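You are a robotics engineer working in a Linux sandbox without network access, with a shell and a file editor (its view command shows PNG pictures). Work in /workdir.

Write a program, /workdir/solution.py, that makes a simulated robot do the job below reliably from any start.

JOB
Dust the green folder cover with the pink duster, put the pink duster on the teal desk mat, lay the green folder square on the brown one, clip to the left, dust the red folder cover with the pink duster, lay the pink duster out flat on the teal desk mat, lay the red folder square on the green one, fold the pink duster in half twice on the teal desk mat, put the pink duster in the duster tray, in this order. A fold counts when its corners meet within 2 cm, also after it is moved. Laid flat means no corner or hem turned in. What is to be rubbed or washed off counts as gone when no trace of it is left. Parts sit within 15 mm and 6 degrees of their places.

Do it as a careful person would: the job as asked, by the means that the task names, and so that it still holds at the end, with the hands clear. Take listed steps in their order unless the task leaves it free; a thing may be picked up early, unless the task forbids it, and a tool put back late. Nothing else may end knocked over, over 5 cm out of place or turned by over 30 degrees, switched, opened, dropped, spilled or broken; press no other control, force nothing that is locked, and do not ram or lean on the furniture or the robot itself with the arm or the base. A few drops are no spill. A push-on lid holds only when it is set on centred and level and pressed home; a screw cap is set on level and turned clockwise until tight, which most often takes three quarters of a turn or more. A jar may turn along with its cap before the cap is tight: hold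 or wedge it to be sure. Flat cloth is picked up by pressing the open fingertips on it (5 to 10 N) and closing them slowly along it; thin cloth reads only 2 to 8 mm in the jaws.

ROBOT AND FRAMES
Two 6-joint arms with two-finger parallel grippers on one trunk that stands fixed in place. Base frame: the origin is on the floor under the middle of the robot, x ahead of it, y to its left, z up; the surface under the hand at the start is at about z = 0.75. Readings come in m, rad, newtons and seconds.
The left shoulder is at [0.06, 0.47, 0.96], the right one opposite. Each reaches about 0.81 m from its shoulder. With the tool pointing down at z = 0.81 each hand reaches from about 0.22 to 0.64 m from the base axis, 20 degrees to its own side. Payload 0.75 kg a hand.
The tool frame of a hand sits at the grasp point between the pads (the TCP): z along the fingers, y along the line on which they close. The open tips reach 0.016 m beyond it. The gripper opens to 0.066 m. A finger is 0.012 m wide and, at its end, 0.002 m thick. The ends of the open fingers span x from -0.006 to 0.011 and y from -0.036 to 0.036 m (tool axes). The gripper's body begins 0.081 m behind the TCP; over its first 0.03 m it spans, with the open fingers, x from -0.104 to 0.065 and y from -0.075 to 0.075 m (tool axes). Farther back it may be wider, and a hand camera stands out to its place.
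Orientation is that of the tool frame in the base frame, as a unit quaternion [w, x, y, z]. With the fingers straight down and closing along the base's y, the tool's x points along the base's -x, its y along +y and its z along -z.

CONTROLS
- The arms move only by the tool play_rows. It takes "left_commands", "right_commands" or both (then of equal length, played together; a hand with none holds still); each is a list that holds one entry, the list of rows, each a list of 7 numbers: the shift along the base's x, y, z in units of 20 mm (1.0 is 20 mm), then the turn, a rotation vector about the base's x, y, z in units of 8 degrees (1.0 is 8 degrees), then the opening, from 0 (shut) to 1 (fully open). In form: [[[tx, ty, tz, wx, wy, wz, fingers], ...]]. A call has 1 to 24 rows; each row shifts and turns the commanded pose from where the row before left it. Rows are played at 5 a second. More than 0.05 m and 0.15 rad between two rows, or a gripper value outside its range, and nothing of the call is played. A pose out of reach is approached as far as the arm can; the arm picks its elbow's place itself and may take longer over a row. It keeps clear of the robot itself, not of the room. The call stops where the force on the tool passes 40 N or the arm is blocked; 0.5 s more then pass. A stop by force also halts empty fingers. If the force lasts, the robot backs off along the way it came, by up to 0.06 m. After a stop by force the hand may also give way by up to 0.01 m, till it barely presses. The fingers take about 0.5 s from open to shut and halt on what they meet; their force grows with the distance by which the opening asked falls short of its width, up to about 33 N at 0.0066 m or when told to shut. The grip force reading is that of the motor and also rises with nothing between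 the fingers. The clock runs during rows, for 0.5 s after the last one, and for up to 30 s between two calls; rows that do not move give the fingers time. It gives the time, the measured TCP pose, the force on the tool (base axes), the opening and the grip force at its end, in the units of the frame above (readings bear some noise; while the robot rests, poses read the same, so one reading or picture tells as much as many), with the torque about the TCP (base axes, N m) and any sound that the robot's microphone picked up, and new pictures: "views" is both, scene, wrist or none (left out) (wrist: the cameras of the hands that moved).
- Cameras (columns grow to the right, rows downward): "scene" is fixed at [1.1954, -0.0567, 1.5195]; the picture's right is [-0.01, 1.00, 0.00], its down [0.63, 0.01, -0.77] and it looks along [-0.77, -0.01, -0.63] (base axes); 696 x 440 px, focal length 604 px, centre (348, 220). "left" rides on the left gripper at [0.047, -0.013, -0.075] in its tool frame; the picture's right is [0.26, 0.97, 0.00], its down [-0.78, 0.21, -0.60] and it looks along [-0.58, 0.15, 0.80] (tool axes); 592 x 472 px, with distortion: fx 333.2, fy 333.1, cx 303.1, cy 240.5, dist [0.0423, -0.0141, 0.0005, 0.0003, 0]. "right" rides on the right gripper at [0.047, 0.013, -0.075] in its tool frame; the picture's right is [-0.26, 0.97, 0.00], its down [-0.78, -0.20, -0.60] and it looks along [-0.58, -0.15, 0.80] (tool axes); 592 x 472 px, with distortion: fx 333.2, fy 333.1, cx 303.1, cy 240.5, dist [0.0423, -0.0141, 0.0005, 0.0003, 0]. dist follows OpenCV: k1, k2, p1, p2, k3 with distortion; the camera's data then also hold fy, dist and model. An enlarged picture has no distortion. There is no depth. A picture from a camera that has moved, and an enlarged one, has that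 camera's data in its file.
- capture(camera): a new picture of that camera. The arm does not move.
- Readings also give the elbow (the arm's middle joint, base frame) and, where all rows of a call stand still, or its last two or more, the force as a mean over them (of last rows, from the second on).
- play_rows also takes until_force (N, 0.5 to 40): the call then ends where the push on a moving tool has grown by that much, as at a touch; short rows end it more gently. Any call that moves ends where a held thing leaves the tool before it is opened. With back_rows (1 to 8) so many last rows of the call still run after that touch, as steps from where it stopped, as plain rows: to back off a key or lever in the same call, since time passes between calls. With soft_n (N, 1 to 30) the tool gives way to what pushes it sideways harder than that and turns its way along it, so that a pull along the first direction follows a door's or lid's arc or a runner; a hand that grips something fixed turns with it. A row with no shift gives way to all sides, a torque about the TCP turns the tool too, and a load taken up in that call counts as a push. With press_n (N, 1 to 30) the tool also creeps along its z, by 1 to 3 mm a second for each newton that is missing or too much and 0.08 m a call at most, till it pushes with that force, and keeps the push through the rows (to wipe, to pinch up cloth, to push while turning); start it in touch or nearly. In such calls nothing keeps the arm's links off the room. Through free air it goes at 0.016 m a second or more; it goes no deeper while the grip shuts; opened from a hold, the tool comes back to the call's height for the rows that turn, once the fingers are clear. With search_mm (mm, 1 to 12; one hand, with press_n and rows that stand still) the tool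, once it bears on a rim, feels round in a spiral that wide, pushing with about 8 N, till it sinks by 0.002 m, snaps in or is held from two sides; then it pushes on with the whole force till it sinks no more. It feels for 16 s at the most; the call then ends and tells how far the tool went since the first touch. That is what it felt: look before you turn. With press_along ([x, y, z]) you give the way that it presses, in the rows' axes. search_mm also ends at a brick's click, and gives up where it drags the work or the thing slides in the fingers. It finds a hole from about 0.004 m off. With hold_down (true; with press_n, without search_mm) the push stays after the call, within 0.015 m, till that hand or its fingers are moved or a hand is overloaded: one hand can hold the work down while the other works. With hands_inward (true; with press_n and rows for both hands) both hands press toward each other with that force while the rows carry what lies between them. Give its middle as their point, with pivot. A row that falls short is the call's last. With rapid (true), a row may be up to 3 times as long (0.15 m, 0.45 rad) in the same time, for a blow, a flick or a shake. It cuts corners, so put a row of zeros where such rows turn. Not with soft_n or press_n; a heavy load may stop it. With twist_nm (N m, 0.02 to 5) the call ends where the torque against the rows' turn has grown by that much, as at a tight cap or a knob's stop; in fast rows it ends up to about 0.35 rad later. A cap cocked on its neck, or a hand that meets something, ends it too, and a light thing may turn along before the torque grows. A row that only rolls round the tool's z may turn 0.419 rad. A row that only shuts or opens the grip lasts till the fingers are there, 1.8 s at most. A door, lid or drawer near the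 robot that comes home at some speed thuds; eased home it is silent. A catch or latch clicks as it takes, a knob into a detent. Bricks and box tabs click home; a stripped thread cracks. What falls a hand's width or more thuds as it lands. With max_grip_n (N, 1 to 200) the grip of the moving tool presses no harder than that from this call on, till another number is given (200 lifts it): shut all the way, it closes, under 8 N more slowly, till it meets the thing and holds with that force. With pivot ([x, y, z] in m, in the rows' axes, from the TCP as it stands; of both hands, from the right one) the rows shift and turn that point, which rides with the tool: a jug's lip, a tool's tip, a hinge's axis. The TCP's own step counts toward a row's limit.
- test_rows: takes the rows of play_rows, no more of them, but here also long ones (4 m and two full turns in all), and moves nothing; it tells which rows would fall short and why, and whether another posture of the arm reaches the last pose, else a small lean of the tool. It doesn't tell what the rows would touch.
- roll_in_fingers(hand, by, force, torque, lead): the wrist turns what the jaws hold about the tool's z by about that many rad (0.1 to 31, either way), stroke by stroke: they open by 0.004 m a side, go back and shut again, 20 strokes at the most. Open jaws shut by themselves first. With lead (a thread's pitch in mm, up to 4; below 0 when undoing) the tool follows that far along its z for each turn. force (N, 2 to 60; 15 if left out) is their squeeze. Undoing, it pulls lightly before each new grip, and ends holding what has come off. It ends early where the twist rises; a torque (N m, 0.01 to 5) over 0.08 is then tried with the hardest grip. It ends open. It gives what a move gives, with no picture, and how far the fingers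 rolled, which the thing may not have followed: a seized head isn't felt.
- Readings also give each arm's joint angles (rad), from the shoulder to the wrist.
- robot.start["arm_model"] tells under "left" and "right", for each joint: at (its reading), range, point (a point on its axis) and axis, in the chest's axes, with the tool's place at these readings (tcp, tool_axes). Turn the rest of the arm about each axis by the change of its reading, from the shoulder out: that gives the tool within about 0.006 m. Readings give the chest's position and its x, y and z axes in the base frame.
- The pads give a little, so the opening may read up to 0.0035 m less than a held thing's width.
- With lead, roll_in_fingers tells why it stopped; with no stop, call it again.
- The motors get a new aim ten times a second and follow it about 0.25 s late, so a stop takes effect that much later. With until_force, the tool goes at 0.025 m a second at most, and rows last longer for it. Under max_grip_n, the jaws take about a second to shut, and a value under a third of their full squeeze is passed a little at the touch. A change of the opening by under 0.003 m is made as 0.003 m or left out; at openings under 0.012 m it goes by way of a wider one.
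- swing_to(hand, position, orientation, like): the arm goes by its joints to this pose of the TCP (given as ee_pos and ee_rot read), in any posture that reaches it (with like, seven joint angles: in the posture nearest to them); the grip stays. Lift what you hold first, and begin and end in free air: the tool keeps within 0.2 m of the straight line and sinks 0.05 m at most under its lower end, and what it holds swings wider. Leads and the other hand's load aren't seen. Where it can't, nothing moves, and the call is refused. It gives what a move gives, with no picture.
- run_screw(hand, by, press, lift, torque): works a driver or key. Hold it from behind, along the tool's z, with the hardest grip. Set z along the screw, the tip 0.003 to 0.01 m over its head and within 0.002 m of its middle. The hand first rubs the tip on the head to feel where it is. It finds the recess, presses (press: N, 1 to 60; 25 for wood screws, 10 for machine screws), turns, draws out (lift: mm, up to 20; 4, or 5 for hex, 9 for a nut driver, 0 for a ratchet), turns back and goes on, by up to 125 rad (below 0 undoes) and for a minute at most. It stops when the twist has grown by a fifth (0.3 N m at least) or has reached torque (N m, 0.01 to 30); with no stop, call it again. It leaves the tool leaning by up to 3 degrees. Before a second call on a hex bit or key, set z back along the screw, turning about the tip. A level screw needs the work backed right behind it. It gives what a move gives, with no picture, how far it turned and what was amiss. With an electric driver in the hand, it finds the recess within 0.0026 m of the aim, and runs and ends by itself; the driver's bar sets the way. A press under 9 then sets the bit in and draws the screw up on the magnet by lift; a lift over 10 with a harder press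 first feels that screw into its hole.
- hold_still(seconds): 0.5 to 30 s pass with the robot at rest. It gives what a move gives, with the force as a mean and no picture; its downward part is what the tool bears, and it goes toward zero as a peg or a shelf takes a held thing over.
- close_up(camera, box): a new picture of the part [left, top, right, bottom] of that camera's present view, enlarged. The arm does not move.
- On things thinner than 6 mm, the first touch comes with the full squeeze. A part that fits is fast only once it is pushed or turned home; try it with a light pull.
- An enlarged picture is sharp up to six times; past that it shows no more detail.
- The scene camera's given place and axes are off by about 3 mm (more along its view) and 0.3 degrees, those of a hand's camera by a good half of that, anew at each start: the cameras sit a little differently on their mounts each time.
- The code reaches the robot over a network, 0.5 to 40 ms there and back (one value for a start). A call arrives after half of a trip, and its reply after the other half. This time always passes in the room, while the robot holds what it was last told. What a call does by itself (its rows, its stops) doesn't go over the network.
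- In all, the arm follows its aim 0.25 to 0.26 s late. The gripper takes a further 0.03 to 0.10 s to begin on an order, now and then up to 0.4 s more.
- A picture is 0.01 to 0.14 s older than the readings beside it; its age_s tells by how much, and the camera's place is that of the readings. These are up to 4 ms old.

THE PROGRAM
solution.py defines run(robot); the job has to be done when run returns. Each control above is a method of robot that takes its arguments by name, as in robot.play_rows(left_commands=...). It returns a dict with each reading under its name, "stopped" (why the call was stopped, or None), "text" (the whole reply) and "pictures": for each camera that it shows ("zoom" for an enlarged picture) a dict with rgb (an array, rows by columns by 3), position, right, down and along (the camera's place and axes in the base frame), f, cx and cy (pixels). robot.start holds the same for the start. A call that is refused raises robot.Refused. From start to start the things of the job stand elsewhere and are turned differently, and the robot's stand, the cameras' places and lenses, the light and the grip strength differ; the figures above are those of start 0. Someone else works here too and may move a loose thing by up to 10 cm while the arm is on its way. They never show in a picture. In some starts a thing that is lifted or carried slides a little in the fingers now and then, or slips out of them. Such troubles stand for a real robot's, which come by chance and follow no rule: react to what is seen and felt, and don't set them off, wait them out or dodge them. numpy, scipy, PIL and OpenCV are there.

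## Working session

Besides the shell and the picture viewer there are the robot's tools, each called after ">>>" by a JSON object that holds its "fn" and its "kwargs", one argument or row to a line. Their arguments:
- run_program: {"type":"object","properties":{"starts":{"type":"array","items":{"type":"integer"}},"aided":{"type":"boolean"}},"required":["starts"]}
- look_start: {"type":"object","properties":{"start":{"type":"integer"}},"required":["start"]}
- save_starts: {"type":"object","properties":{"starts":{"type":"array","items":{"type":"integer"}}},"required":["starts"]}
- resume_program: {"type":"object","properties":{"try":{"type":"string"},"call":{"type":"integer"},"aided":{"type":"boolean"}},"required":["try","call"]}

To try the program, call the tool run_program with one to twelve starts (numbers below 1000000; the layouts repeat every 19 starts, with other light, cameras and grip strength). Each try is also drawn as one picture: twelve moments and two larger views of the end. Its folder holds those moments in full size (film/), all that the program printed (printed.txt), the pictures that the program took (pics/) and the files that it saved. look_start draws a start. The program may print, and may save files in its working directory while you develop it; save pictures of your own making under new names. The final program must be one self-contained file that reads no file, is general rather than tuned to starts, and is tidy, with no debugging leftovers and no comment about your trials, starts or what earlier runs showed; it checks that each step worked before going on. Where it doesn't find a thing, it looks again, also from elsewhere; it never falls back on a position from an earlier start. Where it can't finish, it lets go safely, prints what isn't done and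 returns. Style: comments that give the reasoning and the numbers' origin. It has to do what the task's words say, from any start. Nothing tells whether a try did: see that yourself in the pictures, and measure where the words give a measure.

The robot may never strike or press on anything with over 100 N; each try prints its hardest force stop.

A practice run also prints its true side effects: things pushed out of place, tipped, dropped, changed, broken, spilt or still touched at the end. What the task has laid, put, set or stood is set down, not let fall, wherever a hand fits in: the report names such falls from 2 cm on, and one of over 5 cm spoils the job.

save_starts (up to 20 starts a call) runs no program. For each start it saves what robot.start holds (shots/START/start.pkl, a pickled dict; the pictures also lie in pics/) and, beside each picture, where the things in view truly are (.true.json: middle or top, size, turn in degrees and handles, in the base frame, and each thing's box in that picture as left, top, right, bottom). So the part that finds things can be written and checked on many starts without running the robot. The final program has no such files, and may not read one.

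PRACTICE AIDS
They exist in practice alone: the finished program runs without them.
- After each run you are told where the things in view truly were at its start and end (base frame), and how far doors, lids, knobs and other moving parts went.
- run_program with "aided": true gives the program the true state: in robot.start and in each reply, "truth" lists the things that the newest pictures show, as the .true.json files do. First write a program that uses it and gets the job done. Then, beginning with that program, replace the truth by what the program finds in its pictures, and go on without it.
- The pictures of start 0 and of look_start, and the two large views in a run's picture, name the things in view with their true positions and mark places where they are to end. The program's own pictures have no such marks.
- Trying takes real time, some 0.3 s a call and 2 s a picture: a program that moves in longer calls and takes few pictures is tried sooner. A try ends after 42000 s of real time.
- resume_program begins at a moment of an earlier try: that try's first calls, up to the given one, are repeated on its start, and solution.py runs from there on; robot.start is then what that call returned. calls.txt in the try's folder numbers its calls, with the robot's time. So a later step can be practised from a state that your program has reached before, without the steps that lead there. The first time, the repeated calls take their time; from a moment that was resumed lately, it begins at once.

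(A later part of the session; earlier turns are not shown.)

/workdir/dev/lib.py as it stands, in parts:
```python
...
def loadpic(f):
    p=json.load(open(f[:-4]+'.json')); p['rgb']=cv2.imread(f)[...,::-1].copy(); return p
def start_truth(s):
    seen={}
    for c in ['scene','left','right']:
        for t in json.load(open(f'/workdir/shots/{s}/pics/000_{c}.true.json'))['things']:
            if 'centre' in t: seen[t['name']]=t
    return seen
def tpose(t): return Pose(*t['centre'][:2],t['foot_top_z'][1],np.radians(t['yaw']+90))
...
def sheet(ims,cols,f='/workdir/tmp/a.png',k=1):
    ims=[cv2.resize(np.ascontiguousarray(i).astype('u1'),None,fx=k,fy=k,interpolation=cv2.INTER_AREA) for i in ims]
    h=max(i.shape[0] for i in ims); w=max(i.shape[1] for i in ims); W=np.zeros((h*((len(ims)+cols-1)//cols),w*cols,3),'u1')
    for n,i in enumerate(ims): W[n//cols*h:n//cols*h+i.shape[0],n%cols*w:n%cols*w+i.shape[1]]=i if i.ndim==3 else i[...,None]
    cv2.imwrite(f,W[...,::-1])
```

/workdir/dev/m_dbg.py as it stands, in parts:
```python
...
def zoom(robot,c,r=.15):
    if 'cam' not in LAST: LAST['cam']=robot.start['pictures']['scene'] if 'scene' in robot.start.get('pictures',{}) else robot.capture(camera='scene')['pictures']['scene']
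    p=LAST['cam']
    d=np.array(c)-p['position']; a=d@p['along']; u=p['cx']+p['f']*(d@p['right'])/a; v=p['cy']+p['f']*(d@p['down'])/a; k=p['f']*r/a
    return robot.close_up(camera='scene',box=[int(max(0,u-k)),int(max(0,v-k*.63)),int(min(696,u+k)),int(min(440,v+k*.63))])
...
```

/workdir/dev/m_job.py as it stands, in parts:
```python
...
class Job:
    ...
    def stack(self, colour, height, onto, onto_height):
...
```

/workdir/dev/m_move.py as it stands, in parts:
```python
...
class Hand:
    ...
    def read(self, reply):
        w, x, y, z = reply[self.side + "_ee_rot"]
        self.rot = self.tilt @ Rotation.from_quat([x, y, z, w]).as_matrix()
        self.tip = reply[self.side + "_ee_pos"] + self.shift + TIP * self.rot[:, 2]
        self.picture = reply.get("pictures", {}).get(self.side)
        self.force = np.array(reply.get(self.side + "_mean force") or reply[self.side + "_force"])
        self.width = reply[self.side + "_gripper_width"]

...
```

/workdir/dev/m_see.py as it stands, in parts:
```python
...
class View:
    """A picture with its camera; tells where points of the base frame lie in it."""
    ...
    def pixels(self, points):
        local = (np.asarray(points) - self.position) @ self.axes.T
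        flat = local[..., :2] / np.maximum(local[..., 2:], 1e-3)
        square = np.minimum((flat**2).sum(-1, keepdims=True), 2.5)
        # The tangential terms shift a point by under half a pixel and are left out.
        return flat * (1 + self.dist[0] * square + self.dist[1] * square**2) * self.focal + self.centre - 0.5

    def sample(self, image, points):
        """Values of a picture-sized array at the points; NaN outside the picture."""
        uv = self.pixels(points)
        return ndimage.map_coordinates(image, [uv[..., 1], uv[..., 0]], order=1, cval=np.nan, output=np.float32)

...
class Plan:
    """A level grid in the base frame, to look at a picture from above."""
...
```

```bash
cd /workdir; for s in 0 1 13; do echo "=== $s"; awk '/###  stack \(.green/{f=1} /###  (dust \(.red|stack \(.red)/{f=0} f' runs/012_start$s/trace.txt | grep -v '^  \|^Trace\|^$' | cut -c1-150 | head -48; done
```

```text
=== 0
###  stack ('green', 0.813, 'brown', 0.778)
## find green [454, 250, 813] -1.2 0.6
## find brown [481, -411, 778] 0.9 0.41
pick_folde:750 t=66.0 r [369 61 914] e=[0 0 0] ln=55 F=[-5 -7 2] w=60.1 g=0 right hand out of reach approached as far as the arm can: row 13 (row 13: 
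pick_folde:750 t=66.7 r [369 63 912] e=[0 0 0] ln=54 F=[-5 -8 2] w=60.1 g=0 right hand out of reach approached as far as the arm can: row 1 (row 1: th
pick_folde:750 t=67.4 r [369 64 911] e=[0 0 0] ln=54 F=[-5 -7 2] w=60.1 g=0 right hand out of reach approached as far as the arm can: row 1 (row 1: th
pick_folde:750 t=68.2 r [369 66 910] e=[0 0 0] ln=55 F=[-4 -6 3] w=60.1 g=0 right hand out of reach approached as far as the arm can: row 1 (row 1: th
pick_folde:751 t=70.2 r [384 111 826] e=[-2 -2 -1] ln=58 F=[-4 -8 4] w=60.1 g=0 
pick_folde:752 t=71.6 r [399 145 806] e=[-6 0 -3] ln=59 F=[-6 -10 3] w=60.1 g=0 
pick_folde:753 t=72.5 r [410 158 797] e=[-8 1 -2] ln=59 F=[-8 -9 5] w=60.1 g=0 
## tab green [444, 249, 806] -2.0 0
## tab red f [446, 277, 792] -3.0 0
## tab duste [445, 261, 767] -3.0 0
pick_folde:759 t=78.2 r [420 197 927] e=[-1 0 -12] ln=58 F=[-9 -17 -2] w=13.9 g=28 
## raised green [449, 278, 869] 0.0 34
## raised red f [449, 282, 792] -1.0 0
## raised duste [446, 262, 767] -2.0 0
pick_folde:764 t=79.5 r [419 198 950] e=[-2 1 -38] ln=55 F=[-5 -10 -9] w=13.6 g=27 
put_folder:770 t=84.8 r [436 -489 989] e=[-7 8 1] ln=59 F=[-6 6 -5] w=14.3 g=28 
## carried green [458, -420, 905] 6.0 40
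## carried brown [480, -425, 771] 1.0 0
## carried grey  [480, -425, 757] 0.0 0
put_folder:772 t=86.3 r [446 -498 938] e=[-4 7 10] ln=59 F=[-1 0 3] w=13.9 g=27 
put_folder:773 t=87.7 r [445 -504 912] e=[-1 -1 15] ln=59 F=[0 -5 6] w=14.7 g=30 
put_folder:779 t=90.9 r [437 -523 809] e=[0 0 0] ln=63 F=[-1 -1 4] w=41.6 g=0 stopped in row 14 (right hand): the force on the tool passed its limit a
<run_path>.Blocked: stopped in row 14 (right hand): the force on the tool passed its limit at 54 N (the readings are from after the stop); the command
step:978 t=91.9 l [302 396 1026] e=[2 -4 6] ln=1 F=[1 -1 0] w=66.0 g=0 
step:978 t=91.9 r [438 -518 819] e=[1 4 9] ln=64 F=[-5 1 14] w=63.1 g=0 
park:584 t=95.8 l [302 396 1027] e=[2 -4 7] ln=1 F=[-1 -1 -1] w=66.0 g=0 heard: thud thud
park:584 t=95.8 r [301 -404 1015] e=[1 -4 -5] ln=1 F=[0 -1 -5] w=66.0 g=0 heard: thud thud
=== 1
###  stack ('green', 0.813, 'brown', 0.778)
## find green [455, 257, 813] 3.2 0.51
## find brown [475, -427, 778] 0.4 0.48
pick_folde:750 t=13.2 r [383 82 854] e=[0 -2 5] ln=59 F=[2 1 4] w=60.0 g=0 
pick_folde:751 t=14.3 r [399 110 820] e=[1 -8 -2] ln=58 F=[-6 -10 3] w=60.0 g=0 
pick_folde:752 t=15.8 r [415 145 805] e=[3 -8 -4] ln=58 F=[-3 -9 4] w=60.0 g=0 
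pick_folde:753 t=16.8 r [421 161 796] e=[3 -8 -5] ln=59 F=[-6 -12 4] w=60.0 g=0 
## tab green [444, 271, 806] 4.0 0
## tab red f [443, 299, 792] 3.0 0
## tab duste [444, 284, 767] 3.0 0
pick_folde:759 t=19.6 r [422 162 830] e=[0 0 0] ln=57 F=[2 5 -6] w=24.8 g=8 right hand out of reach approached as far as the arm can: row 8 (row 8: jo
pick_folde:759 t=22.6 r [414 215 939] e=[-2 4 -2] ln=57 F=[-9 -22 -4] w=14.0 g=26 
## raised green [442, 311, 884] 6.0 37
## raised red f [445, 305, 792] 3.0 0
## raised duste [444, 290, 767] 2.0 0
pick_folde:764 t=23.8 r [415 216 990] e=[0 5 -1] ln=59 F=[-9 -23 -7] w=14.0 g=26 
put_folder:770 t=24.8 r [409 202 920] e=[0 0 0] ln=53 F=[-4 -10 -3] w=14.4 g=6 stopped in row 3 (right hand): the force on the tool passed its limit a
<run_path>.Blocked: stopped in row 3 (right hand): the force on the tool passed its limit at 55 N (the readings are from after the stop); the commande
step:978 t=25.7 l [300 397 1022] e=[0 -3 2] ln=1 F=[0 0 0] w=66.0 g=0 
step:978 t=25.7 r [409 203 924] e=[0 1 4] ln=53 F=[-8 -17 -2] w=66.0 g=0 
park:584 t=26.6 l [300 397 1022] e=[0 0 0] ln=1 F=[0 0 0] w=66.0 g=0 right hand out of reach approached as far as the arm can: row 2 (row 2: joint 4 a
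park:584 t=26.6 r [405 194 909] e=[0 0 0] ln=51 F=[10 20 -4] w=66.0 g=1 right hand out of reach approached as far as the arm can: row 2 (row 2: joint 
park:584 t=27.4 l [301 399 1022] e=[0 0 0] ln=0 F=[6 -2 5] w=66.0 g=0 right hand out of reach approached as far as the arm can: row 1 (row 1: joint 4 
park:584 t=27.4 r [400 185 914] e=[0 0 0] ln=51 F=[9 19 -4] w=66.0 g=0 right hand out of reach approached as far as the arm can: row 1 (row 1: joint 4
park:584 t=28.1 l [301 401 1019] e=[0 0 0] ln=0 F=[6 -1 4] w=66.0 g=0 right hand out of reach approached as far as the arm can: row 1 (row 1: joint 4 
park:584 t=28.1 r [396 173 925] e=[0 0 0] ln=50 F=[7 16 -2] w=65.6 g=0 right hand out of reach approached as far as the arm can: row 1 (row 1: joint 4
park:584 t=28.9 l [300 400 1019] e=[0 0 0] ln=0 F=[7 -1 2] w=66.0 g=0 right hand out of reach approached as far as the arm can: row 1 (row 1: joint 4 
park:584 t=28.9 r [392 162 928] e=[0 0 0] ln=49 F=[7 15 -2] w=65.6 g=0 right hand out of reach approached as far as the arm can: row 1 (row 1: joint 4
park:584 t=29.7 l [299 399 1020] e=[0 0 0] ln=0 F=[5 -3 2] w=66.0 g=0 right hand out of reach approached as far as the arm can: row 1 (row 1: joint 4 
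park:584 t=29.7 r [388 151 930] e=[0 0 0] ln=48 F=[6 15 -1] w=65.6 g=0 right hand out of reach approached as far as the arm can: row 1 (row 1: joint 4
park:584 t=30.4 l [298 400 1020] e=[0 0 0] ln=0 F=[0 0 -1] w=66.0 g=0 right hand out of reach approached as far as the arm can: row 1 (row 1: joint 4 
park:584 t=30.4 r [384 139 933] e=[0 0 0] ln=47 F=[6 14 -2] w=65.6 g=0 right hand out of reach approached as far as the arm can: row 1 (row 1: joint 4
park:584 t=31.1 l [298 400 1020] e=[0 0 0] ln=0 F=[-2 0 -2] w=66.0 g=0 right hand out of reach approached as far as the arm can: row 1 (row 1: joint 4
park:584 t=31.1 r [381 128 936] e=[0 0 0] ln=46 F=[6 13 -2] w=65.6 g=0 right hand out of reach approached as far as the arm can: row 1 (row 1: joint 4
park:584 t=31.9 l [299 400 1019] e=[0 0 0] ln=0 F=[-5 1 -3] w=66.0 g=0 right hand out of reach approached as far as the arm can: row 1 (row 1: joint 4
park:584 t=31.9 r [378 115 938] e=[0 0 0] ln=45 F=[5 14 -2] w=65.6 g=0 right hand out of reach approached as far as the arm can: row 1 (row 1: joint 4
park:584 t=32.6 l [299 401 1019] e=[0 0 0] ln=0 F=[-5 1 -4] w=66.0 g=0 right hand out of reach approached as far as the arm can: row 1 (row 1: joint 4
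park:584 t=32.6 r [374 105 941] e=[0 0 0] ln=44 F=[6 12 -3] w=65.6 g=0 right hand out of reach approached as far as the arm can: row 1 (row 1: joint 4
park:584 t=33.4 l [301 401 1020] e=[0 0 0] ln=0 F=[-5 2 -4] w=66.0 g=0 right hand out of reach approached as far as the arm can: row 1 (row 1: joint 4
park:584 t=33.4 r [371 94 943] e=[0 0 0] ln=42 F=[5 11 -1] w=65.6 g=0 right hand out of reach approached as far as the arm can: row 1 (row 1: joint 4 
park:584 t=34.1 l [301 401 1020] e=[0 0 0] ln=0 F=[-6 3 -4] w=66.0 g=0 right hand out of reach approached as far as the arm can: row 1 (row 1: joint 4
park:584 t=34.1 r [368 82 945] e=[0 0 0] ln=41 F=[6 12 -2] w=65.6 g=0 right hand out of reach approached as far as the arm can: row 1 (row 1: joint 4 
park:584 t=34.8 l [301 399 1020] e=[0 0 0] ln=0 F=[-6 1 -5] w=66.0 g=0 right hand out of reach approached as far as the arm can: row 1 (row 1: joint 4
park:584 t=34.8 r [363 71 948] e=[0 0 0] ln=40 F=[5 11 -2] w=65.6 g=0 right hand out of reach approached as far as the arm can: row 1 (row 1: joint 4 
park:584 t=35.6 l [301 398 1020] e=[0 0 0] ln=0 F=[-1 -1 -3] w=66.0 g=0 right hand out of reach approached as far as the arm can: row 1 (row 1: joint 
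park:584 t=35.6 r [361 59 950] e=[0 0 0] ln=39 F=[6 10 -3] w=65.6 g=0 right hand out of reach approached as far as the arm can: row 1 (row 1: joint 4 
park:584 t=36.3 l [301 400 1022] e=[0 0 0] ln=0 F=[6 -1 2] w=66.0 g=0 right hand out of reach approached as far as the arm can: row 1 (row 1: joint 4 
park:584 t=36.3 r [359 47 953] e=[0 0 0] ln=38 F=[6 10 -2] w=65.6 g=0 right hand out of reach approached as far as the arm can: row 1 (row 1: joint 4 
=== 13
###  stack ('green', 0.813, 'brown', 0.778)
## find green [498, 257, 813] -0.4 0.72
## find brown [529, -423, 778] 0.5 0.53
pick_folde:750 t=12.3 r [416 89 852] e=[1 -1 4] ln=59 F=[0 2 2] w=60.0 g=0 
pick_folde:751 t=13.5 r [431 113 821] e=[-1 -7 -3] ln=58 F=[-4 -7 5] w=60.0 g=0 
pick_folde:752 t=14.8 r [451 148 806] e=[0 -7 -4] ln=58 F=[-5 -7 6] w=60.0 g=0 
pick_folde:753 t=15.8 r [458 164 796] e=[0 -7 -5] ln=59 F=[-7 -7 7] w=60.0 g=0 
## tab green [499, 256, 806] 0.0 0
## tab red f [499, 284, 792] -1.0 0
## tab duste [499, 268, 767] -1.0 0
pick_folde:759 t=20.6 r [459 205 917] e=[1 -7 -24] ln=66 F=[-8 -9 -1] w=14.6 g=23 
## raised green [502, 288, 869] -1.0 31
## raised red f [500, 285, 792] -1.0 0
## raised duste [500, 269, 767] -1.0 0
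pick_folde:764 t=21.8 r [459 208 923] e=[1 -4 -68] ln=67 F=[7 9 -13] w=14.8 g=23 
put_folder:770 t=22.6 r [457 201 899] e=[0 0 0] ln=66 F=[-4 -5 -4] w=14.1 g=14 stopped in row 2 (right hand): the force on the tool passed its limit a
<run_path>.Blocked: stopped in row 2 (right hand): the force on the tool passed its limit at 48 N (the readings are from after the stop); the commande
step:978 t=23.8 l [299 400 1022] e=[-1 0 2] ln=1 F=[2 0 1] w=65.9 g=0 
step:978 t=23.8 r [457 203 905] e=[0 2 7] ln=66 F=[-9 -12 0] w=65.9 g=0 
park:584 t=27.5 l [299 400 1022] e=[-1 0 2] ln=1 F=[2 0 1] w=65.9 g=0 
park:584 t=27.5 r [302 -390 1052] e=[2 10 32] ln=4 F=[5 4 3] w=65.9 g=0 
```

View /workdir/runs/012_start3/film.png

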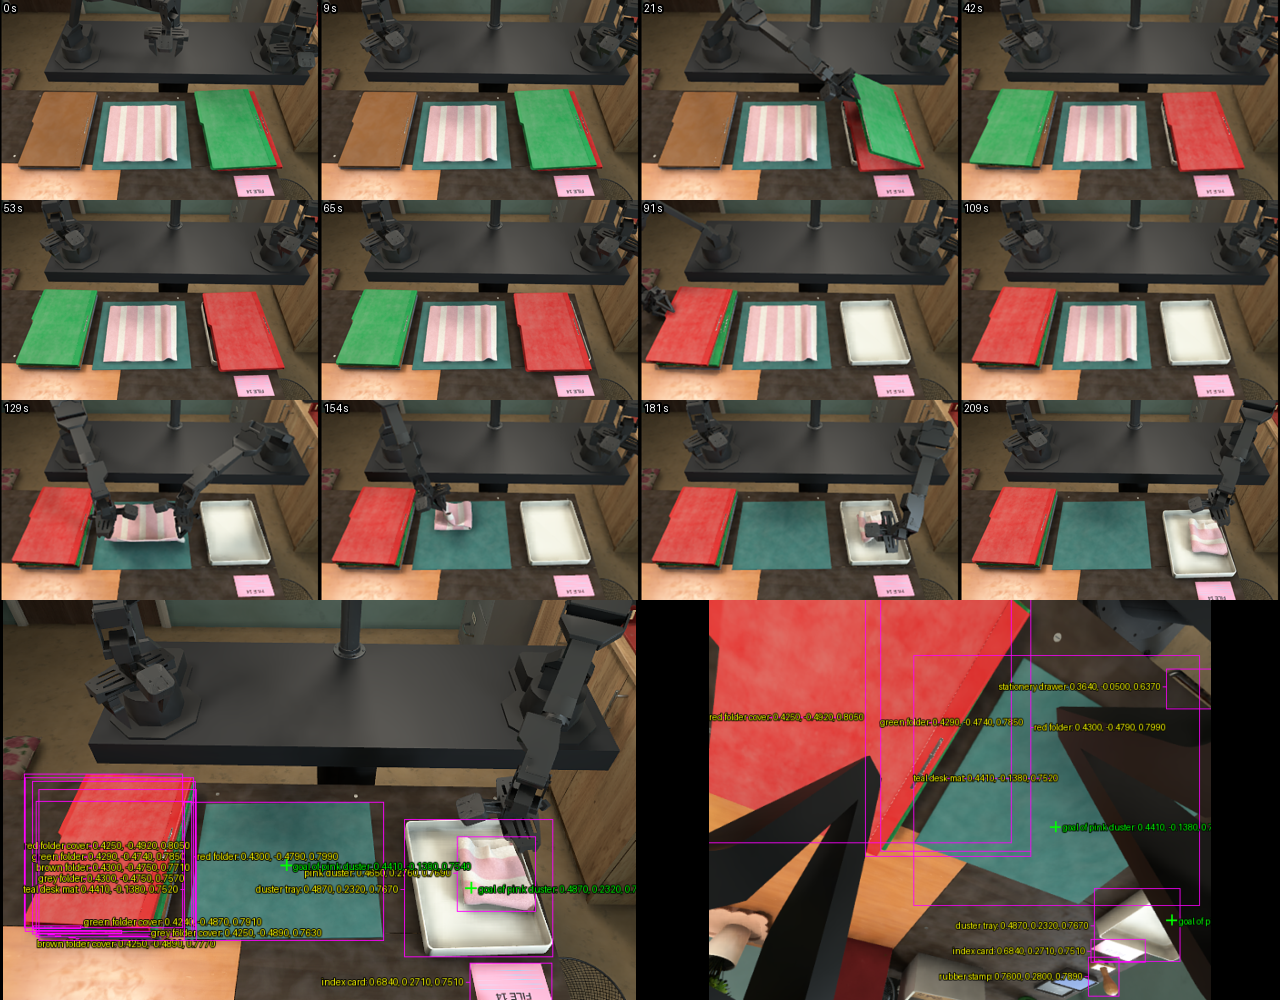

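```bash
cd /workdir; ls runs/012_start0/pics | grep png | head -40 | tr '\n' ' '; echo; for s in 0 1 2 3 6 8 9 10 11 13; do echo "== $s: $(grep -h 'find teal' runs/012_start$s/trace.txt | awk '{print $4 $5 $7}' | tr '\n' ' ')"; grep -h '# cal' runs/012_start$s/trace.txt | head -2;  grep -h 'off lifted' runs/012_start$s/trace.txt | awk '{printf "%s%s ", substr($4,1,1), $NF}'; echo; done; cat dev/sheet.py
```

```text
000_left.png 000_right.png 000_scene.png 002_scene.png 003_zoom.png 004_zoom.png 005_scene.png 006_zoom.png 007_zoom.png 008_left.png 008_right.png 009_zoom.png 016_zoom.png 017_left.png 017_right.png 018_zoom.png 019_zoom.png 020_right.png 021_zoom.png 026_zoom.png 029_zoom.png 030_right.png 031_zoom.png 032_zoom.png 033_right.png 034_zoom.png 039_zoom.png 041_zoom.png 042_right.png 044_zoom.png 045_zoom.png 046_right.png 047_zoom.png 051_zoom.png 054_zoom.png 055_right.png 056_zoom.png 060_scene.png 061_zoom.png 062_scene.png 
== 0: [512,-83,0.2 [506,-81,-0.1 [506,-81,-0.1 [506,-82,-0.1 
# cal left 82 [5, 7, 2] [-0.1  1.  -1.8]
# cal right 87 [6, 13, 2] [-0.1 -2.1  1.1]
l2.6 r0.0 r0.0 r0.0 r0.0 l2.0 r0.0 r0.0 r0.0 r0.0 l2.0 r0.0 r0.0 r0.0 r0.0 
== 1: [495,-88,-1.6 [495,-96,-1.6 
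# cal left 82 [5, -3, -1] [-3.2 -1.  -2.6]
# cal right 98 [7, -1, 0] [-4.9 -2.3  4.9]
l1.6 r0.0 r0.0 r0.0 r0.0 
== 2: [476,-92,0.1 [476,-92,0.1 [476,-92,0.1 [476,-92,-0.0 
# cal left 85 [-3, -6, 3] [-0.  0. -0.]
# cal right 87 [-2, -7, 0] [-1.6 -1.   5.8]
l2.5 r2.5 l2.8 r0.0 r0.0 r0.0 r0.0 l2.5 r0.0 r0.0 r0.0 r0.0 
== 3: [436,-139,1.7 [436,-140,1.7 
# cal left 79 [-8, -2, 0] [-1.3 -2.8 -2.9]
# cal right 98 [-7, 1, 0] [ 1.6  0.9 -4.9]
l2.4 r2.4 r5.1 l9.3 
== 6: [456,-199,0.7 [458,-199,0.9 
# cal left 74 [-3, 0, 0] [-0.9 -2.4 -1.5]
# cal right 97 [0, -4, 1] [-1.7 -1.1  1.8]
l2.5 r2.5 r4.1 l9.2 
== 8: [495,-86,-0.0 [495,-86,-0.0 [495,-86,-0.0 [495,-86,0.1 
# cal left 90 [-4, 11, 1] [-2.2  3.8  1. ]
# cal right 90 [-5, 0, 2] [0.2 0.1 0.5]
l2.3 r2.6 l2.6 r2.6 
== 9: [444,-185,1.7 [444,-186,1.7 
# cal left 91 [-3, 6, 0] [ 2.2 -1.6 -0.9]
# cal right 81 [-4, 13, -1] [-1.7 -2.1  3.7]
l0.0 r2.4 l2.7 r2.0 r2.7 r3.4 r0.0 
== 10: [442,-245,2.7 [442,-245,2.8 [442,-246,2.7 [442,-246,2.7 
# cal left 69 [-2, 0, 1] [ 1.5 -1.9 -0. ]
# cal right 95 [0, -3, 0] [-1.2 -0.5  0.3]
l2.5 r2.9 
== 11: [484,-85,0.0 [484,-85,-0.1 [484,-85,0.0 [484,-85,0.0 
# cal left 91 [3, 6, 1] [-1.   2.4  2.6]
# cal right 73 [2, 2, -1] [ 2.3 -5.1  3.8]
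l2.4 r0.0 r2.4 l2.4 r1.8 
== 13: [556,-86,1.5 [556,-86,1.5 
# cal left 92 [-2, 1, 1] [-0.4 -0.9  1.5]
# cal right 96 [-1, 6, 0] [ 0.7 -1.4 -3.8]
l3.4 r3.2 r4.2 
import sys,glob,os
from PIL import Image, ImageDraw
# usage: sheet.py run pattern cols width [first last]
run=sorted(glob.glob('runs/*'))[-1] if sys.argv[1]=='last' else 'runs/'+sys.argv[1]
fs=sorted(glob.glob(run+'/'+sys.argv[2])); cols=int(sys.argv[3]); w=int(sys.argv[4])
if len(sys.argv)>5:
    sel=sys.argv[5]
    if ':' in sel: fs=fs[slice(*[int(x) if x else None for x in sel.split(':')])]
    else: fs=[fs[int(i)] for i in sel.split(',')]
hh=int(w*440/696); W=Image.new('RGB',(w*cols,hh*((len(fs)+cols-1)//cols)))
for i,f in enumerate(fs):
    im=Image.open(f).convert('RGB'); k=min(w/im.width,hh/im.height); im=im.resize((int(im.width*k),int(im.height*k)),Image.LANCZOS); ImageDraw.Draw(im).text((3,3),os.path.basename(f),fill=(255,255,0))
    W.paste(im,((i%cols)*w,(i//cols)*hh))
W.save('tmp/a.png'); print(run,len(fs))
```

```bash
cd /workdir; python - <<'E'
from PIL import Image, ImageDraw
fs=['012_start0/pics/008_right.png','012_start0/pics/017_right.png','012_start0/pics/016_zoom.png','012_start0/pics/026_zoom.png','012_start0/pics/029_zoom.png','012_start0/pics/039_zoom.png']
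W=Image.new('RGB',(3*600,2*440))
for i,f in enumerate(fs):
    im=Image.open('runs/'+f).convert('RGB'); im.thumbnail((600,440)); ImageDraw.Draw(im).text((3,3),f,fill=(255,255,0)); W.paste(im,(i%3*600,i//3*440))
W.save('tmp/a.png')
E
grep -A22 "first_fold" runs/012_start1/trace.txt | cut -c1-130 | grep -v "^  " | head -24
```

```text
###  first_fold (np.float64(-0.02941868978977273),)
## look [[357 59 758] [351 -233 757] [620 -237 757] [625 42 757]] 0.98 0.778
pinch:606 t=80.0 l [302 362 1008] e=[0 0 0] ln=1 F=[-6 4 -4] w=66.0 g=0 right hand out of reach approached as far as the arm can: 
pinch:606 t=80.0 r [354 11 957] e=[0 0 0] ln=37 F=[5 10 -1] w=66.0 g=0 right hand out of reach approached as far as the arm can: r
pinch:606 t=80.8 l [315 321 994] e=[0 0 0] ln=2 F=[-5 4 -5] w=66.0 g=0 right hand out of reach approached as far as the arm can: r
pinch:606 t=80.8 r [353 4 955] e=[0 0 0] ln=36 F=[4 8 -1] w=66.0 g=0 right hand out of reach approached as far as the arm can: row
pinch:606 t=81.5 l [322 280 982] e=[0 0 0] ln=3 F=[-6 6 -2] w=66.0 g=0 right hand out of reach approached as far as the arm can: r
pinch:606 t=81.5 r [353 -1 954] e=[0 0 0] ln=36 F=[5 11 0] w=66.0 g=0 right hand out of reach approached as far as the arm can: ro
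pinch:606 t=82.3 l [328 239 970] e=[0 0 0] ln=4 F=[-5 4 -2] w=66.0 g=0 right hand out of reach approached as far as the arm can: r
pinch:606 t=82.3 r [353 -10 954] e=[0 0 0] ln=35 F=[4 8 -1] w=66.0 g=0 right hand out of reach approached as far as the arm can: r
pinch:606 t=83.0 l [334 200 956] e=[0 0 0] ln=5 F=[-6 6 -3] w=66.0 g=0 right hand out of reach approached as far as the arm can: r
pinch:606 t=83.0 r [353 -22 951] e=[0 0 0] ln=35 F=[4 9 0] w=66.0 g=0 right hand out of reach approached as far as the arm can: ro
pinch:606 t=83.8 l [342 158 944] e=[0 0 0] ln=6 F=[-6 6 -2] w=66.0 g=0 right hand out of reach approached as far as the arm can: r
pinch:606 t=83.8 r [353 -34 948] e=[0 0 0] ln=34 F=[5 9 -1] w=66.0 g=0 right hand out of reach approached as far as the arm can: r
pinch:606 t=84.5 l [349 118 931] e=[0 0 0] ln=7 F=[-6 8 -2] w=66.0 g=0 right hand out of reach approached as far as the arm can: r
pinch:606 t=84.5 r [352 -43 946] e=[0 0 0] ln=34 F=[4 9 -2] w=66.0 g=0 right hand out of reach approached as far as the arm can: r
pinch:606 t=85.3 l [356 80 920] e=[0 0 0] ln=8 F=[-6 9 -3] w=66.0 g=0 right hand out of reach approached as far as the arm can: ro
pinch:606 t=85.3 r [352 -56 943] e=[0 0 0] ln=33 F=[4 10 0] w=66.0 g=0 right hand out of reach approached as far as the arm can: r
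pinch:606 t=86.1 l [365 39 908] e=[0 0 0] ln=9 F=[-7 12 -2] w=66.0 g=0 right hand out of reach approached as far as the arm can: r
pinch:606 t=86.1 r [352 -67 941] e=[0 0 0] ln=33 F=[5 8 -1] w=66.0 g=0 right hand out of reach approached as far as the arm can: r
pinch:606 t=86.8 l [366 31 897] e=[0 0 0] ln=10 F=[2 -6 7] w=66.0 g=0 right hand out of reach approached as far as the arm can: ro
pinch:606 t=86.8 r [348 -77 933] e=[0 0 0] ln=31 F=[4 12 -5] w=66.0 g=0 right hand out of reach approached as far as the arm can: 
pinch:606 t=87.6 l [360 24 883] e=[0 0 0] ln=10 F=[5 -13 15] w=66.0 g=0 right hand out of reach approached as far as the arm can: 
--
```

View /workdir/tmp/a.png

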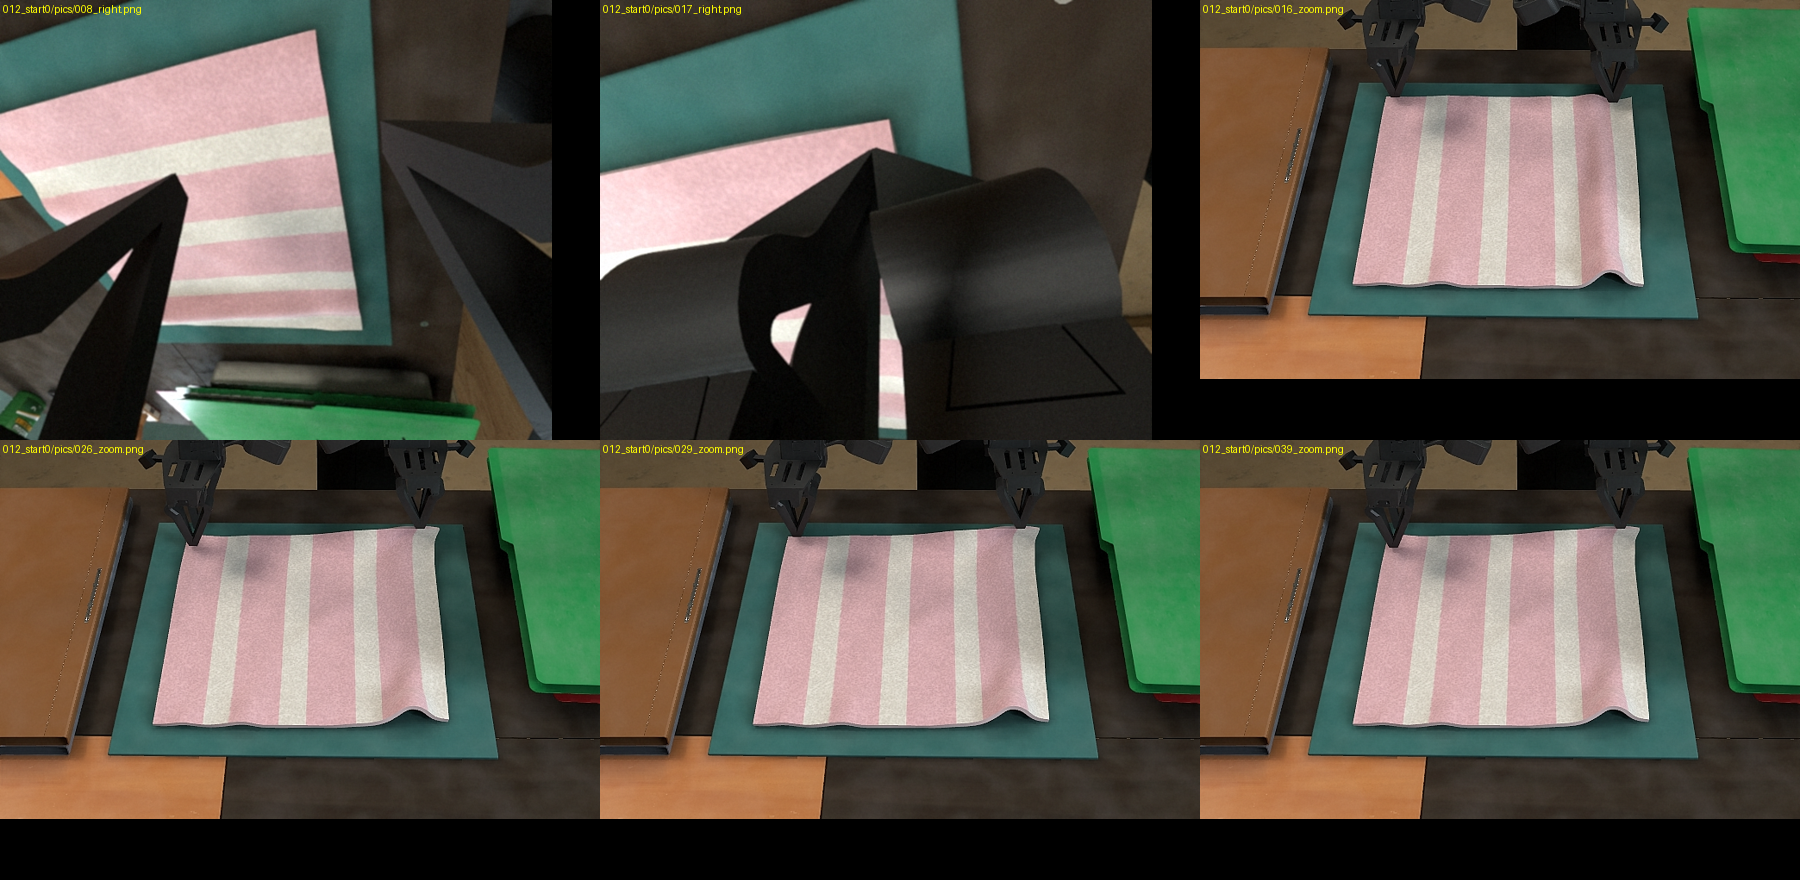

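```bash
cd /workdir; grep -n "def pinch" -A22 dev/t_base.py | cut -c1-220; grep -n "def edge\|def bite\|def corner" -A10 dev/t_base.py dev/t9.py | cut -c1-220 | head -30; awk '/###  dust \(.red/{f=1} f' runs/012_start2/trace.txt | grep -v "^  \|# off\|find" | cut -c1-120 | head -42
```

```text
42:def pinch(make,press,good,follow=0,tries=4):
43-    todo=None
44-    for k in range(tries):
45-        o=cloth('look')
46-        T=descend(lambda:[t for t in make(o,k) if todo is None or t[0] in todo],cal=k==0)
47-        hs=[t[0] for t in T]; shut(hs,press+k,follow); cloth('shut')
48-        for h,t,r,w in T: h.held=r; note('# drift',h.side,mm(h.tip-t))
49-        play(*[h.path().to(h.tip+.045*Z+.012*h.inward,step=.015) for h in hs],views='wrist'); o=cloth('after')
50-        note('## widths',[round(h.width*1000,1) for h in hs])
51-        todo=[h for h in hs if not good(h,o)]
52-        if not todo: return True
53-        play(*[h.path().by(-.035*Z-.01*unit((o.mean(0)-h.tip)*vec(1,1,0)),step=.015).to(grip=.04).by(.06*Z) for h in todo])
54-    return False
55-def follow(ends,way,axis,step=.025):
56-    ps=[h.path() for h,_,_ in ends]
57-    for b,z in way: in_step(*[(p,e+axis*b+z*Z,r) for p,(h,e,r) in zip(ps,ends)],step=step)
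58-    return play(*ps)
59-def flat(v): return unit(v*vec(1,1,0))
60-def gap(o): return max(np.linalg.norm((a-b)[:2]) for a in o for b in o)
dev/t_base.py:36:def edge_pose(h,hem,inward,yaw,w,d,lean,top):
dev/t_base.py-37-    h.inward=inward; t=hem+inward*(d-w/2); s=np.sin(np.radians(lean)); t[2]=max(.754+w/2*s,top-w/2*s)
dev/t_base.py-38-    r=pointing(yaw,lean,az(inward)); r=h.within_reach(t+.02*Z,r,r[:,1],.575)
dev/t_base.py-39-    return (h,t,r,w)
dev/t_base.py-40-def shut(hs,press,follow):
dev/t_base.py-41-    play(*[h.path().to(rows=3).to(h.aim+h.inward*follow*h.grip/2,grip=0,rows=3 if follow else 2) for h in hs],press_n=press,press_along=[0,0,-1],views='wrist')
dev/t_base.py-42-def pinch(make,press,good,follow=0,tries=4):
dev/t_base.py-43-    todo=None
dev/t_base.py-44-    for k in range(tries):
dev/t_base.py-45-        o=cloth('look')
dev/t_base.py-46-        T=descend(lambda:[t for t in make(o,k) if todo is None or t[0] in todo],cal=k==0)
###  dust ('red', 0.799)
## look [[351 51 757] [345 -243 757] [609 -244 757] [615 52 759]] 1.0 0.762
pinch:606 t=109.6 l [303 362 1008] e=[0 0 0] ln=1 F=[-3 1 -2] w=65.8 g=0 right hand out of reach approached as far as th
pinch:606 t=109.6 r [367 8 962] e=[0 0 0] ln=40 F=[6 10 0] w=66.1 g=0 right hand out of reach approached as far as the a
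pinch:606 t=110.4 l [311 320 994] e=[0 0 0] ln=2 F=[-6 4 -3] w=65.8 g=0 right hand out of reach approached as far as the
pinch:606 t=110.4 r [365 2 959] e=[0 0 0] ln=38 F=[5 10 -1] w=66.1 g=0 right hand out of reach approached as far as the 
pinch:606 t=111.2 l [320 277 982] e=[0 0 0] ln=3 F=[-6 4 -3] w=65.8 g=0 right hand out of reach approached as far as the
pinch:606 t=111.2 r [363 -9 957] e=[0 0 0] ln=38 F=[6 10 -1] w=66.1 g=0 right hand out of reach approached as far as the
pinch:606 t=111.9 l [324 236 971] e=[0 0 0] ln=4 F=[-4 6 -2] w=65.8 g=0 right hand out of reach approached as far as the
pinch:606 t=111.9 r [362 -17 955] e=[0 0 0] ln=37 F=[6 9 -1] w=66.1 g=0 right hand out of reach approached as far as the
pinch:606 t=112.7 l [334 195 956] e=[0 0 0] ln=5 F=[-5 6 -2] w=65.8 g=0 right hand out of reach approached as far as the
pinch:606 t=112.7 r [362 -27 954] e=[0 0 0] ln=36 F=[4 9 -1] w=66.1 g=0 right hand out of reach approached as far as the
pinch:606 t=113.4 l [338 153 945] e=[0 0 0] ln=6 F=[-5 6 -2] w=65.8 g=0 right hand out of reach approached as far as the
pinch:606 t=113.4 r [360 -39 950] e=[0 0 0] ln=35 F=[6 10 -1] w=66.1 g=0 right hand out of reach approached as far as th
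pinch:606 t=114.2 l [345 113 933] e=[0 0 0] ln=7 F=[-6 7 -2] w=65.8 g=0 right hand out of reach approached as far as the
pinch:606 t=114.2 r [360 -51 948] e=[0 0 0] ln=35 F=[6 9 0] w=66.1 g=0 right hand out of reach approached as far as the 
pinch:606 t=115.0 l [353 72 919] e=[0 0 0] ln=8 F=[-5 10 -2] w=65.8 g=0 right hand out of reach approached as far as the
pinch:606 t=115.0 r [358 -62 946] e=[0 0 0] ln=34 F=[4 8 -1] w=65.8 g=0 right hand out of reach approached as far as the
pinch:606 t=115.8 l [370 40 909] e=[0 0 0] ln=9 F=[-4 12 -1] w=65.8 g=0 right hand out of reach approached as far as the
pinch:606 t=115.8 r [357 -75 940] e=[0 0 0] ln=33 F=[3 6 -2] w=65.8 g=0 right hand out of reach approached as far as the
pinch:606 t=116.6 l [367 28 898] e=[0 0 0] ln=10 F=[6 1 7] w=65.8 g=0 right hand out of reach approached as far as the a
pinch:606 t=116.6 r [350 -87 932] e=[0 0 0] ln=31 F=[2 8 -6] w=65.8 g=0 right hand out of reach approached as far as the
pinch:606 t=117.3 l [360 29 873] e=[0 0 0] ln=10 F=[11 -2 10] w=65.8 g=0 right hand out of reach approached as far as th
pinch:606 t=117.3 r [344 -95 925] e=[0 0 0] ln=30 F=[1 9 -9] w=66.1 g=0 right hand out of reach approached as far as the
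pinch:606 t=118.1 l [358 32 863] e=[0 0 0] ln=9 F=[8 0 8] w=65.8 g=0 right hand out of reach approached as far as the ar
pinch:606 t=118.1 r [343 -104 927] e=[0 0 0] ln=29 F=[0 9 -7] w=66.1 g=0 right hand out of reach approached as far as th
pinch:606 t=118.8 l [355 34 860] e=[0 0 0] ln=9 F=[6 5 4] w=65.8 g=0 right hand out of reach approached as far as the ar
pinch:606 t=118.8 r [347 -113 933] e=[0 0 0] ln=30 F=[0 8 -4] w=66.1 g=0 right hand out of reach approached as far as th
pinch:606 t=119.6 l [332 21 859] e=[0 0 0] ln=8 F=[-5 8 -1] w=65.8 g=0 right hand out of reach approached as far as the 
pinch:606 t=119.6 r [360 -132 936] e=[0 0 0] ln=30 F=[5 6 0] w=66.1 g=0 right hand out of reach approached as far as the
pinch:606 t=120.3 l [355 32 860] e=[0 0 0] ln=8 F=[-1 3 -2] w=65.8 g=0 right hand out of reach approached as far as the 
pinch:606 t=120.3 r [358 -142 932] e=[0 0 0] ln=30 F=[5 8 -1] w=66.1 g=0 right hand out of reach approached as far as th
pinch:606 t=121.1 l [358 31 863] e=[0 0 0] ln=9 F=[0 0 -4] w=65.8 g=0 right hand out of reach approached as far as the a
pinch:606 t=121.1 r [355 -163 919] e=[0 0 0] ln=28 F=[6 7 -1] w=66.1 g=0 right hand out of reach approached as far as th
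pinch:606 t=122.0 l [359 29 869] e=[0 0 0] ln=9 F=[5 -7 -3] w=65.8 g=0 right hand out of reach approached as far as the 
pinch:606 t=122.0 r [353 -180 903] e=[0 0 0] ln=27 F=[5 6 -1] w=66.1 g=0 right hand out of reach approached as far as th
# cal left 78 [0, -1, -1] [ 0.2  0.1 -0.1]
# cal right 85 [-1, 0, 0] [-1.3 -1.  -0.4]
## look [[351 51 757] [345 -243 757] [609 -244 757] [615 52 759]] 1.0 0.762
pinch:610 t=123.3 l [360 26 862] e=[0 0 0] ln=10 F=[2 -4 2] w=54.9 g=0 right hand out of reach approached as far as the 
pinch:610 t=123.3 r [352 -183 902] e=[0 0 0] ln=26 F=[-1 0 2] w=61.9 g=0 right hand out of reach approached as far as th
pinch:610 t=124.6 l [357 30 830] e=[0 0 0] ln=9 F=[-2 1 2] w=44.0 g=0 right hand out of reach approached as far as the a
```

```bash
cd /workdir; awk '/###  dust \(.green/{f=1} /###  stack \(.green/{f=0} f' runs/012_start10/trace.txt | grep -v "^  \|# off\|find\|## wiped \(red\|dust\)" | cut -c1-150 | tail -32; for s in 2 8 11; do echo == $s;  awk '/###  dust \(.green/{f=1} /###  stack \(.green/{f=0} f' runs/012_start$s/trace.txt | grep "## wiped gr\|## laid\|## hang" | tr '\n' ' ' | sed 's/## wiped green//g'; echo; awk '/###  dust \(.green/{f=1} /###  stack \(.green/{f=0} f' runs/012_start$s/trace.txt | grep "^wipe.* l " | cut -c1-90| head -9; done
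```

```text
pinch:611 t=8.7 r [323 -377 780] e=[0 -2 8] ln=9 F=[2 -1 4] w=32.4 g=0 
pinch:612 t=9.9 l [313 -124 763] e=[-2 1 2] ln=19 F=[0 -1 6] w=32.4 g=0 
pinch:612 t=9.9 r [322 -375 760] e=[1 -2 8] ln=9 F=[2 -1 4] w=32.4 g=0 
pinch:615 t=12.7 l [310 -128 761] e=[0 0 0] ln=20 F=[-1 1 8] w=9.0 g=2 stopped in row 7 (left hand): the held thing left the tool; the commanded pose 
pinch:615 t=12.7 r [319 -375 756] e=[0 0 0] ln=9 F=[-1 -1 10] w=9.7 g=8 stopped in row 7 (left hand): the held thing left the tool; the commanded pose
pinch:615 t=14.6 l [316 -133 766] e=[1 -8 6] ln=22 F=[-1 0 6] w=2.5 g=27 
pinch:615 t=14.6 r [325 -371 756] e=[3 3 4] ln=11 F=[-1 3 7] w=3.6 g=11 
## shut [[318 -116 760] [323 -384 758] [578 -386 757] [572 -105 757]] 0.97 0.777
pinch:621 t=15.9 l [326 -135 806] e=[-2 -2 -5] ln=20 F=[-8 18 1] w=2.5 g=27 
pinch:621 t=15.9 r [333 -370 801] e=[-4 0 -1] ln=10 F=[-1 1 -6] w=2.9 g=9 
## lifted [[329 -117 801] [332 -384 803] [575 -387 757] [572 -105 757]] 0.95 0.807
wipe:700 t=17.9 l [329 -141 1057] e=[3 -7 -23] ln=40 F=[0 1 -5] w=2.5 g=27 
wipe:700 t=17.9 r [336 -369 1078] e=[3 1 -2] ln=10 F=[0 -1 -4] w=2.9 g=10 
wipe:701 t=21.9 l [409 118 838] e=[-2 -1 0] ln=0 F=[-7 7 1] w=2.5 g=27 
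wipe:701 t=21.9 r [302 -63 911] e=[1 0 3] ln=35 F=[-2 0 3] w=2.9 g=9 
wipe:703 t=23.0 l [425 111 822] e=[-5 -8 9] ln=1 F=[-10 7 11] w=1.8 g=27 
wipe:703 t=23.0 r [315 -63 883] e=[-2 -3 0] ln=34 F=[-6 -5 2] w=2.9 g=9 
wipe:706 t=28.1 l [521 118 822] e=[-7 -15 9] ln=2 F=[-16 8 9] w=1.8 g=27 
wipe:706 t=28.1 r [396 -36 883] e=[-2 -2 0] ln=34 F=[-7 -7 2] w=2.9 g=9 
## wiped green [385, 102, 806] 1.0 0
wipe:706 t=32.6 l [521 59 823] e=[-8 -15 10] ln=10 F=[-15 9 10] w=1.8 g=27 
wipe:706 t=32.6 r [388 -88 882] e=[-3 -2 -1] ln=34 F=[-7 -5 0] w=2.9 g=9 
## wiped green [386, 102, 806] 1.0 0
wipe:706 t=37.2 l [521 -2 823] e=[-9 -17 10] ln=21 F=[-14 11 9] w=1.4 g=27 
wipe:706 t=37.2 r [380 -138 883] e=[-3 -1 0] ln=34 F=[-6 -4 2] w=2.9 g=9 
Traceback (most recent call last):
<run_path>.Slipped: what was held slipped out of the fingers

step:978 t=38.8 l [537 6 829] e=[6 -9 16] ln=22 F=[-6 5 9] w=65.2 g=0 
step:978 t=38.8 r [380 -138 884] e=[-3 0 1] ln=35 F=[0 0 0] w=65.9 g=0 
park:584 t=41.9 l [305 391 1024] e=[5 -9 4] ln=1 F=[5 -3 3] w=65.9 g=0 
park:584 t=41.9 r [299 -397 1020] e=[-1 3 0] ln=1 F=[0 0 -5] w=65.9 g=0 
== 2
 [463, 272, 806] 1.0 0  [463, 272, 806] 1.0 0  [463, 271, 806] 1.0 0  [464, 271, 806] 1.0 0  [463, 271, 806] 1.0 0  [464, 271, 806] 1.0 0 ## hang [[635 57 1041] [624 -239 1052] [625 -232 790] [636 55 795]] 0.12 1.054 ## laid [[351 51 757] [345 -243 757] [609 -244 757] [615 52 759]] 1.0 0.762 
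wipe:700 t=22.0 l [356 46 1081] e=[-1 -1 1] ln=9 F=[-9 13 -7] w=2.5 g=28 
wipe:701 t=26.0 l [478 289 842] e=[-9 0 4] ln=2 F=[-10 3 2] w=2.5 g=28 
wipe:703 t=27.1 l [501 288 825] e=[-6 -1 13] ln=1 F=[-12 4 10] w=3.4 g=28 
wipe:706 t=32.2 l [601 301 821] e=[-4 -3 9] ln=2 F=[-17 3 7] w=2.5 g=28 
wipe:706 t=37.1 l [601 239 821] e=[-5 -6 9] ln=1 F=[-4 0 6] w=2.5 g=29 
wipe:706 t=41.7 l [601 180 820] e=[-6 -6 7] ln=7 F=[-17 7 7] w=2.5 g=28 
wipe:708 t=43.3 l [600 188 892] e=[-8 2 -20] ln=10 F=[-2 0 -4] w=2.5 g=28 
wipe:709 t=45.4 l [413 20 1086] e=[-3 1 -1] ln=21 F=[-9 14 -8] w=2.2 g=28 
wipe:700 t=46.2 l [415 18 1069] e=[2 -2 -11] ln=20 F=[13 -16 6] w=2.2 g=28 
== 8
 [439, 227, 806] 4.0 0  [440, 227, 806] 4.0 0  [440, 226, 806] 4.0 0  [440, 226, 806] 4.0 0  [440, 226, 806] 4.0 0  [507, 228, 806] 16.0 0 ## hang [[662 59 1034] [649 -233 1051] [700 -230 793] [692 60 795]] 0.16 1.051 ## laid [[369 60 758] [365 -235 757] [630 -235 758] [631 62 759]] 1.0 0.764 
wipe:700 t=16.2 l [369 40 1079] e=[0 -1 -1] ln=14 F=[-10 14 -9] w=2.3 g=33 
wipe:701 t=20.2 l [458 258 840] e=[-8 0 2] ln=2 F=[-9 5 1] w=2.3 g=33 
wipe:703 t=21.5 l [480 255 820] e=[-6 -4 13] ln=1 F=[-11 4 14] w=3.9 g=33 
wipe:706 t=26.4 l [576 270 817] e=[-7 -8 10] ln=1 F=[-16 4 9] w=2.6 g=33 
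wipe:706 t=30.9 l [579 210 817] e=[-7 -9 9] ln=2 F=[-17 7 8] w=2.6 g=33 
wipe:706 t=35.5 l [582 150 817] e=[-8 -9 9] ln=8 F=[-16 9 7] w=2.6 g=32 
wipe:708 t=36.8 l [583 160 885] e=[-7 1 -23] ln=10 F=[-2 1 -6] w=2.3 g=34 
wipe:709 t=38.8 l [433 21 1072] e=[-2 -3 -15] ln=24 F=[-2 5 -6] w=2.3 g=32 
wipe:700 t=39.6 l [435 20 1072] e=[2 -2 -8] ln=25 F=[9 -12 7] w=2.3 g=34 
== 11
 [504, 257, 806] 0.0 0  [504, 257, 806] 0.0 0  [504, 257, 806] 0.0 0 ## hang [[638 53 1038] [621 -235 1066] [630 -234 803] [641 45 790]] 0.12 1.066 ## laid [[345 61 757] [340 -235 757] [607 -236 757] [611 60 757]] 1.0 0.762 
wipe:700 t=26.7 l [355 42 1077] e=[-2 -1 -3] ln=11 F=[-7 11 -7] w=2.4 g=30 
wipe:701 t=30.6 l [525 285 837] e=[-10 1 -1] ln=2 F=[-9 2 0] w=2.4 g=30 
wipe:703 t=31.8 l [549 280 823] e=[-7 -4 9] ln=1 F=[-11 3 10] w=2.4 g=30 
wipe:706 t=37.0 l [647 290 821] e=[-7 -7 6] ln=6 F=[-17 3 7] w=2.4 g=29 
wipe:706 t=41.8 l [649 228 820] e=[-5 -9 5] ln=11 F=[-16 6 6] w=2.4 g=29 
wipe:706 t=46.4 l [648 171 819] e=[-7 -8 5] ln=18 F=[-16 6 8] w=2.4 g=29 
wipe:708 t=47.8 l [647 177 886] e=[-8 -2 -29] ln=20 F=[1 -2 -5] w=2.4 g=29 
wipe:709 t=50.1 l [420 21 1081] e=[-4 -5 -6] ln=22 F=[-9 12 -7] w=2.4 g=29 
```

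```bash
cd /workdir; cat > dev/cov.py <<'E'
# rectified covers: usage cov.py colour RUN:file:x,y,yawdeg ...
exec(open('/workdir/dev/lib.py').read())
def rect(f,pose,cell=.001):
    v=View(loadpic(f)); P=Plan(pose,-.2,.2,-.14,.14,cell)
    return np.nan_to_num(np.stack([v.sample(v.rgb[...,c],P.points) for c in range(3)],-1))
E
python - <<'E'
import re,glob
exec(open('/workdir/dev/cov.py').read())
ims=[]
for s in (2,8,11):
    calls=open(f'/workdir/runs/012_start{s}/calls.txt').read().split('\n')
    fs=sorted(glob.glob(f'/workdir/runs/012_start{s}/pics/*zoom.png'))
    g=start_truth(s)['green folder']; pose=tpose(g)
    sel=[f for f in fs if (lambda v: np.linalg.norm(v.pixels(pose.middle)/v.rgb.shape[1::-1]-.5)<.15)(View(loadpic(f)))]
    print(s,[f[-12:-9] for f in sel])
    pick={2:[0,4,8],8:[0,4,8],11:[0,4,5]}[s]
    for i in pick: ims.append(rect(sel[i],pose))
sheet(ims,5)
E
```

```text
2 ['006', '025', '027', '030', '033', '041', '044', '046', '050', '061', '071', '074', '095', '302', '311', '335', '338']
8 ['006', '025', '027', '030', '033', '041', '044', '046', '050', '069', '072']
11 ['006', '038', '040', '043', '046', '057', '065', '068', '076', '098', '108', '110', '116', '118']
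```

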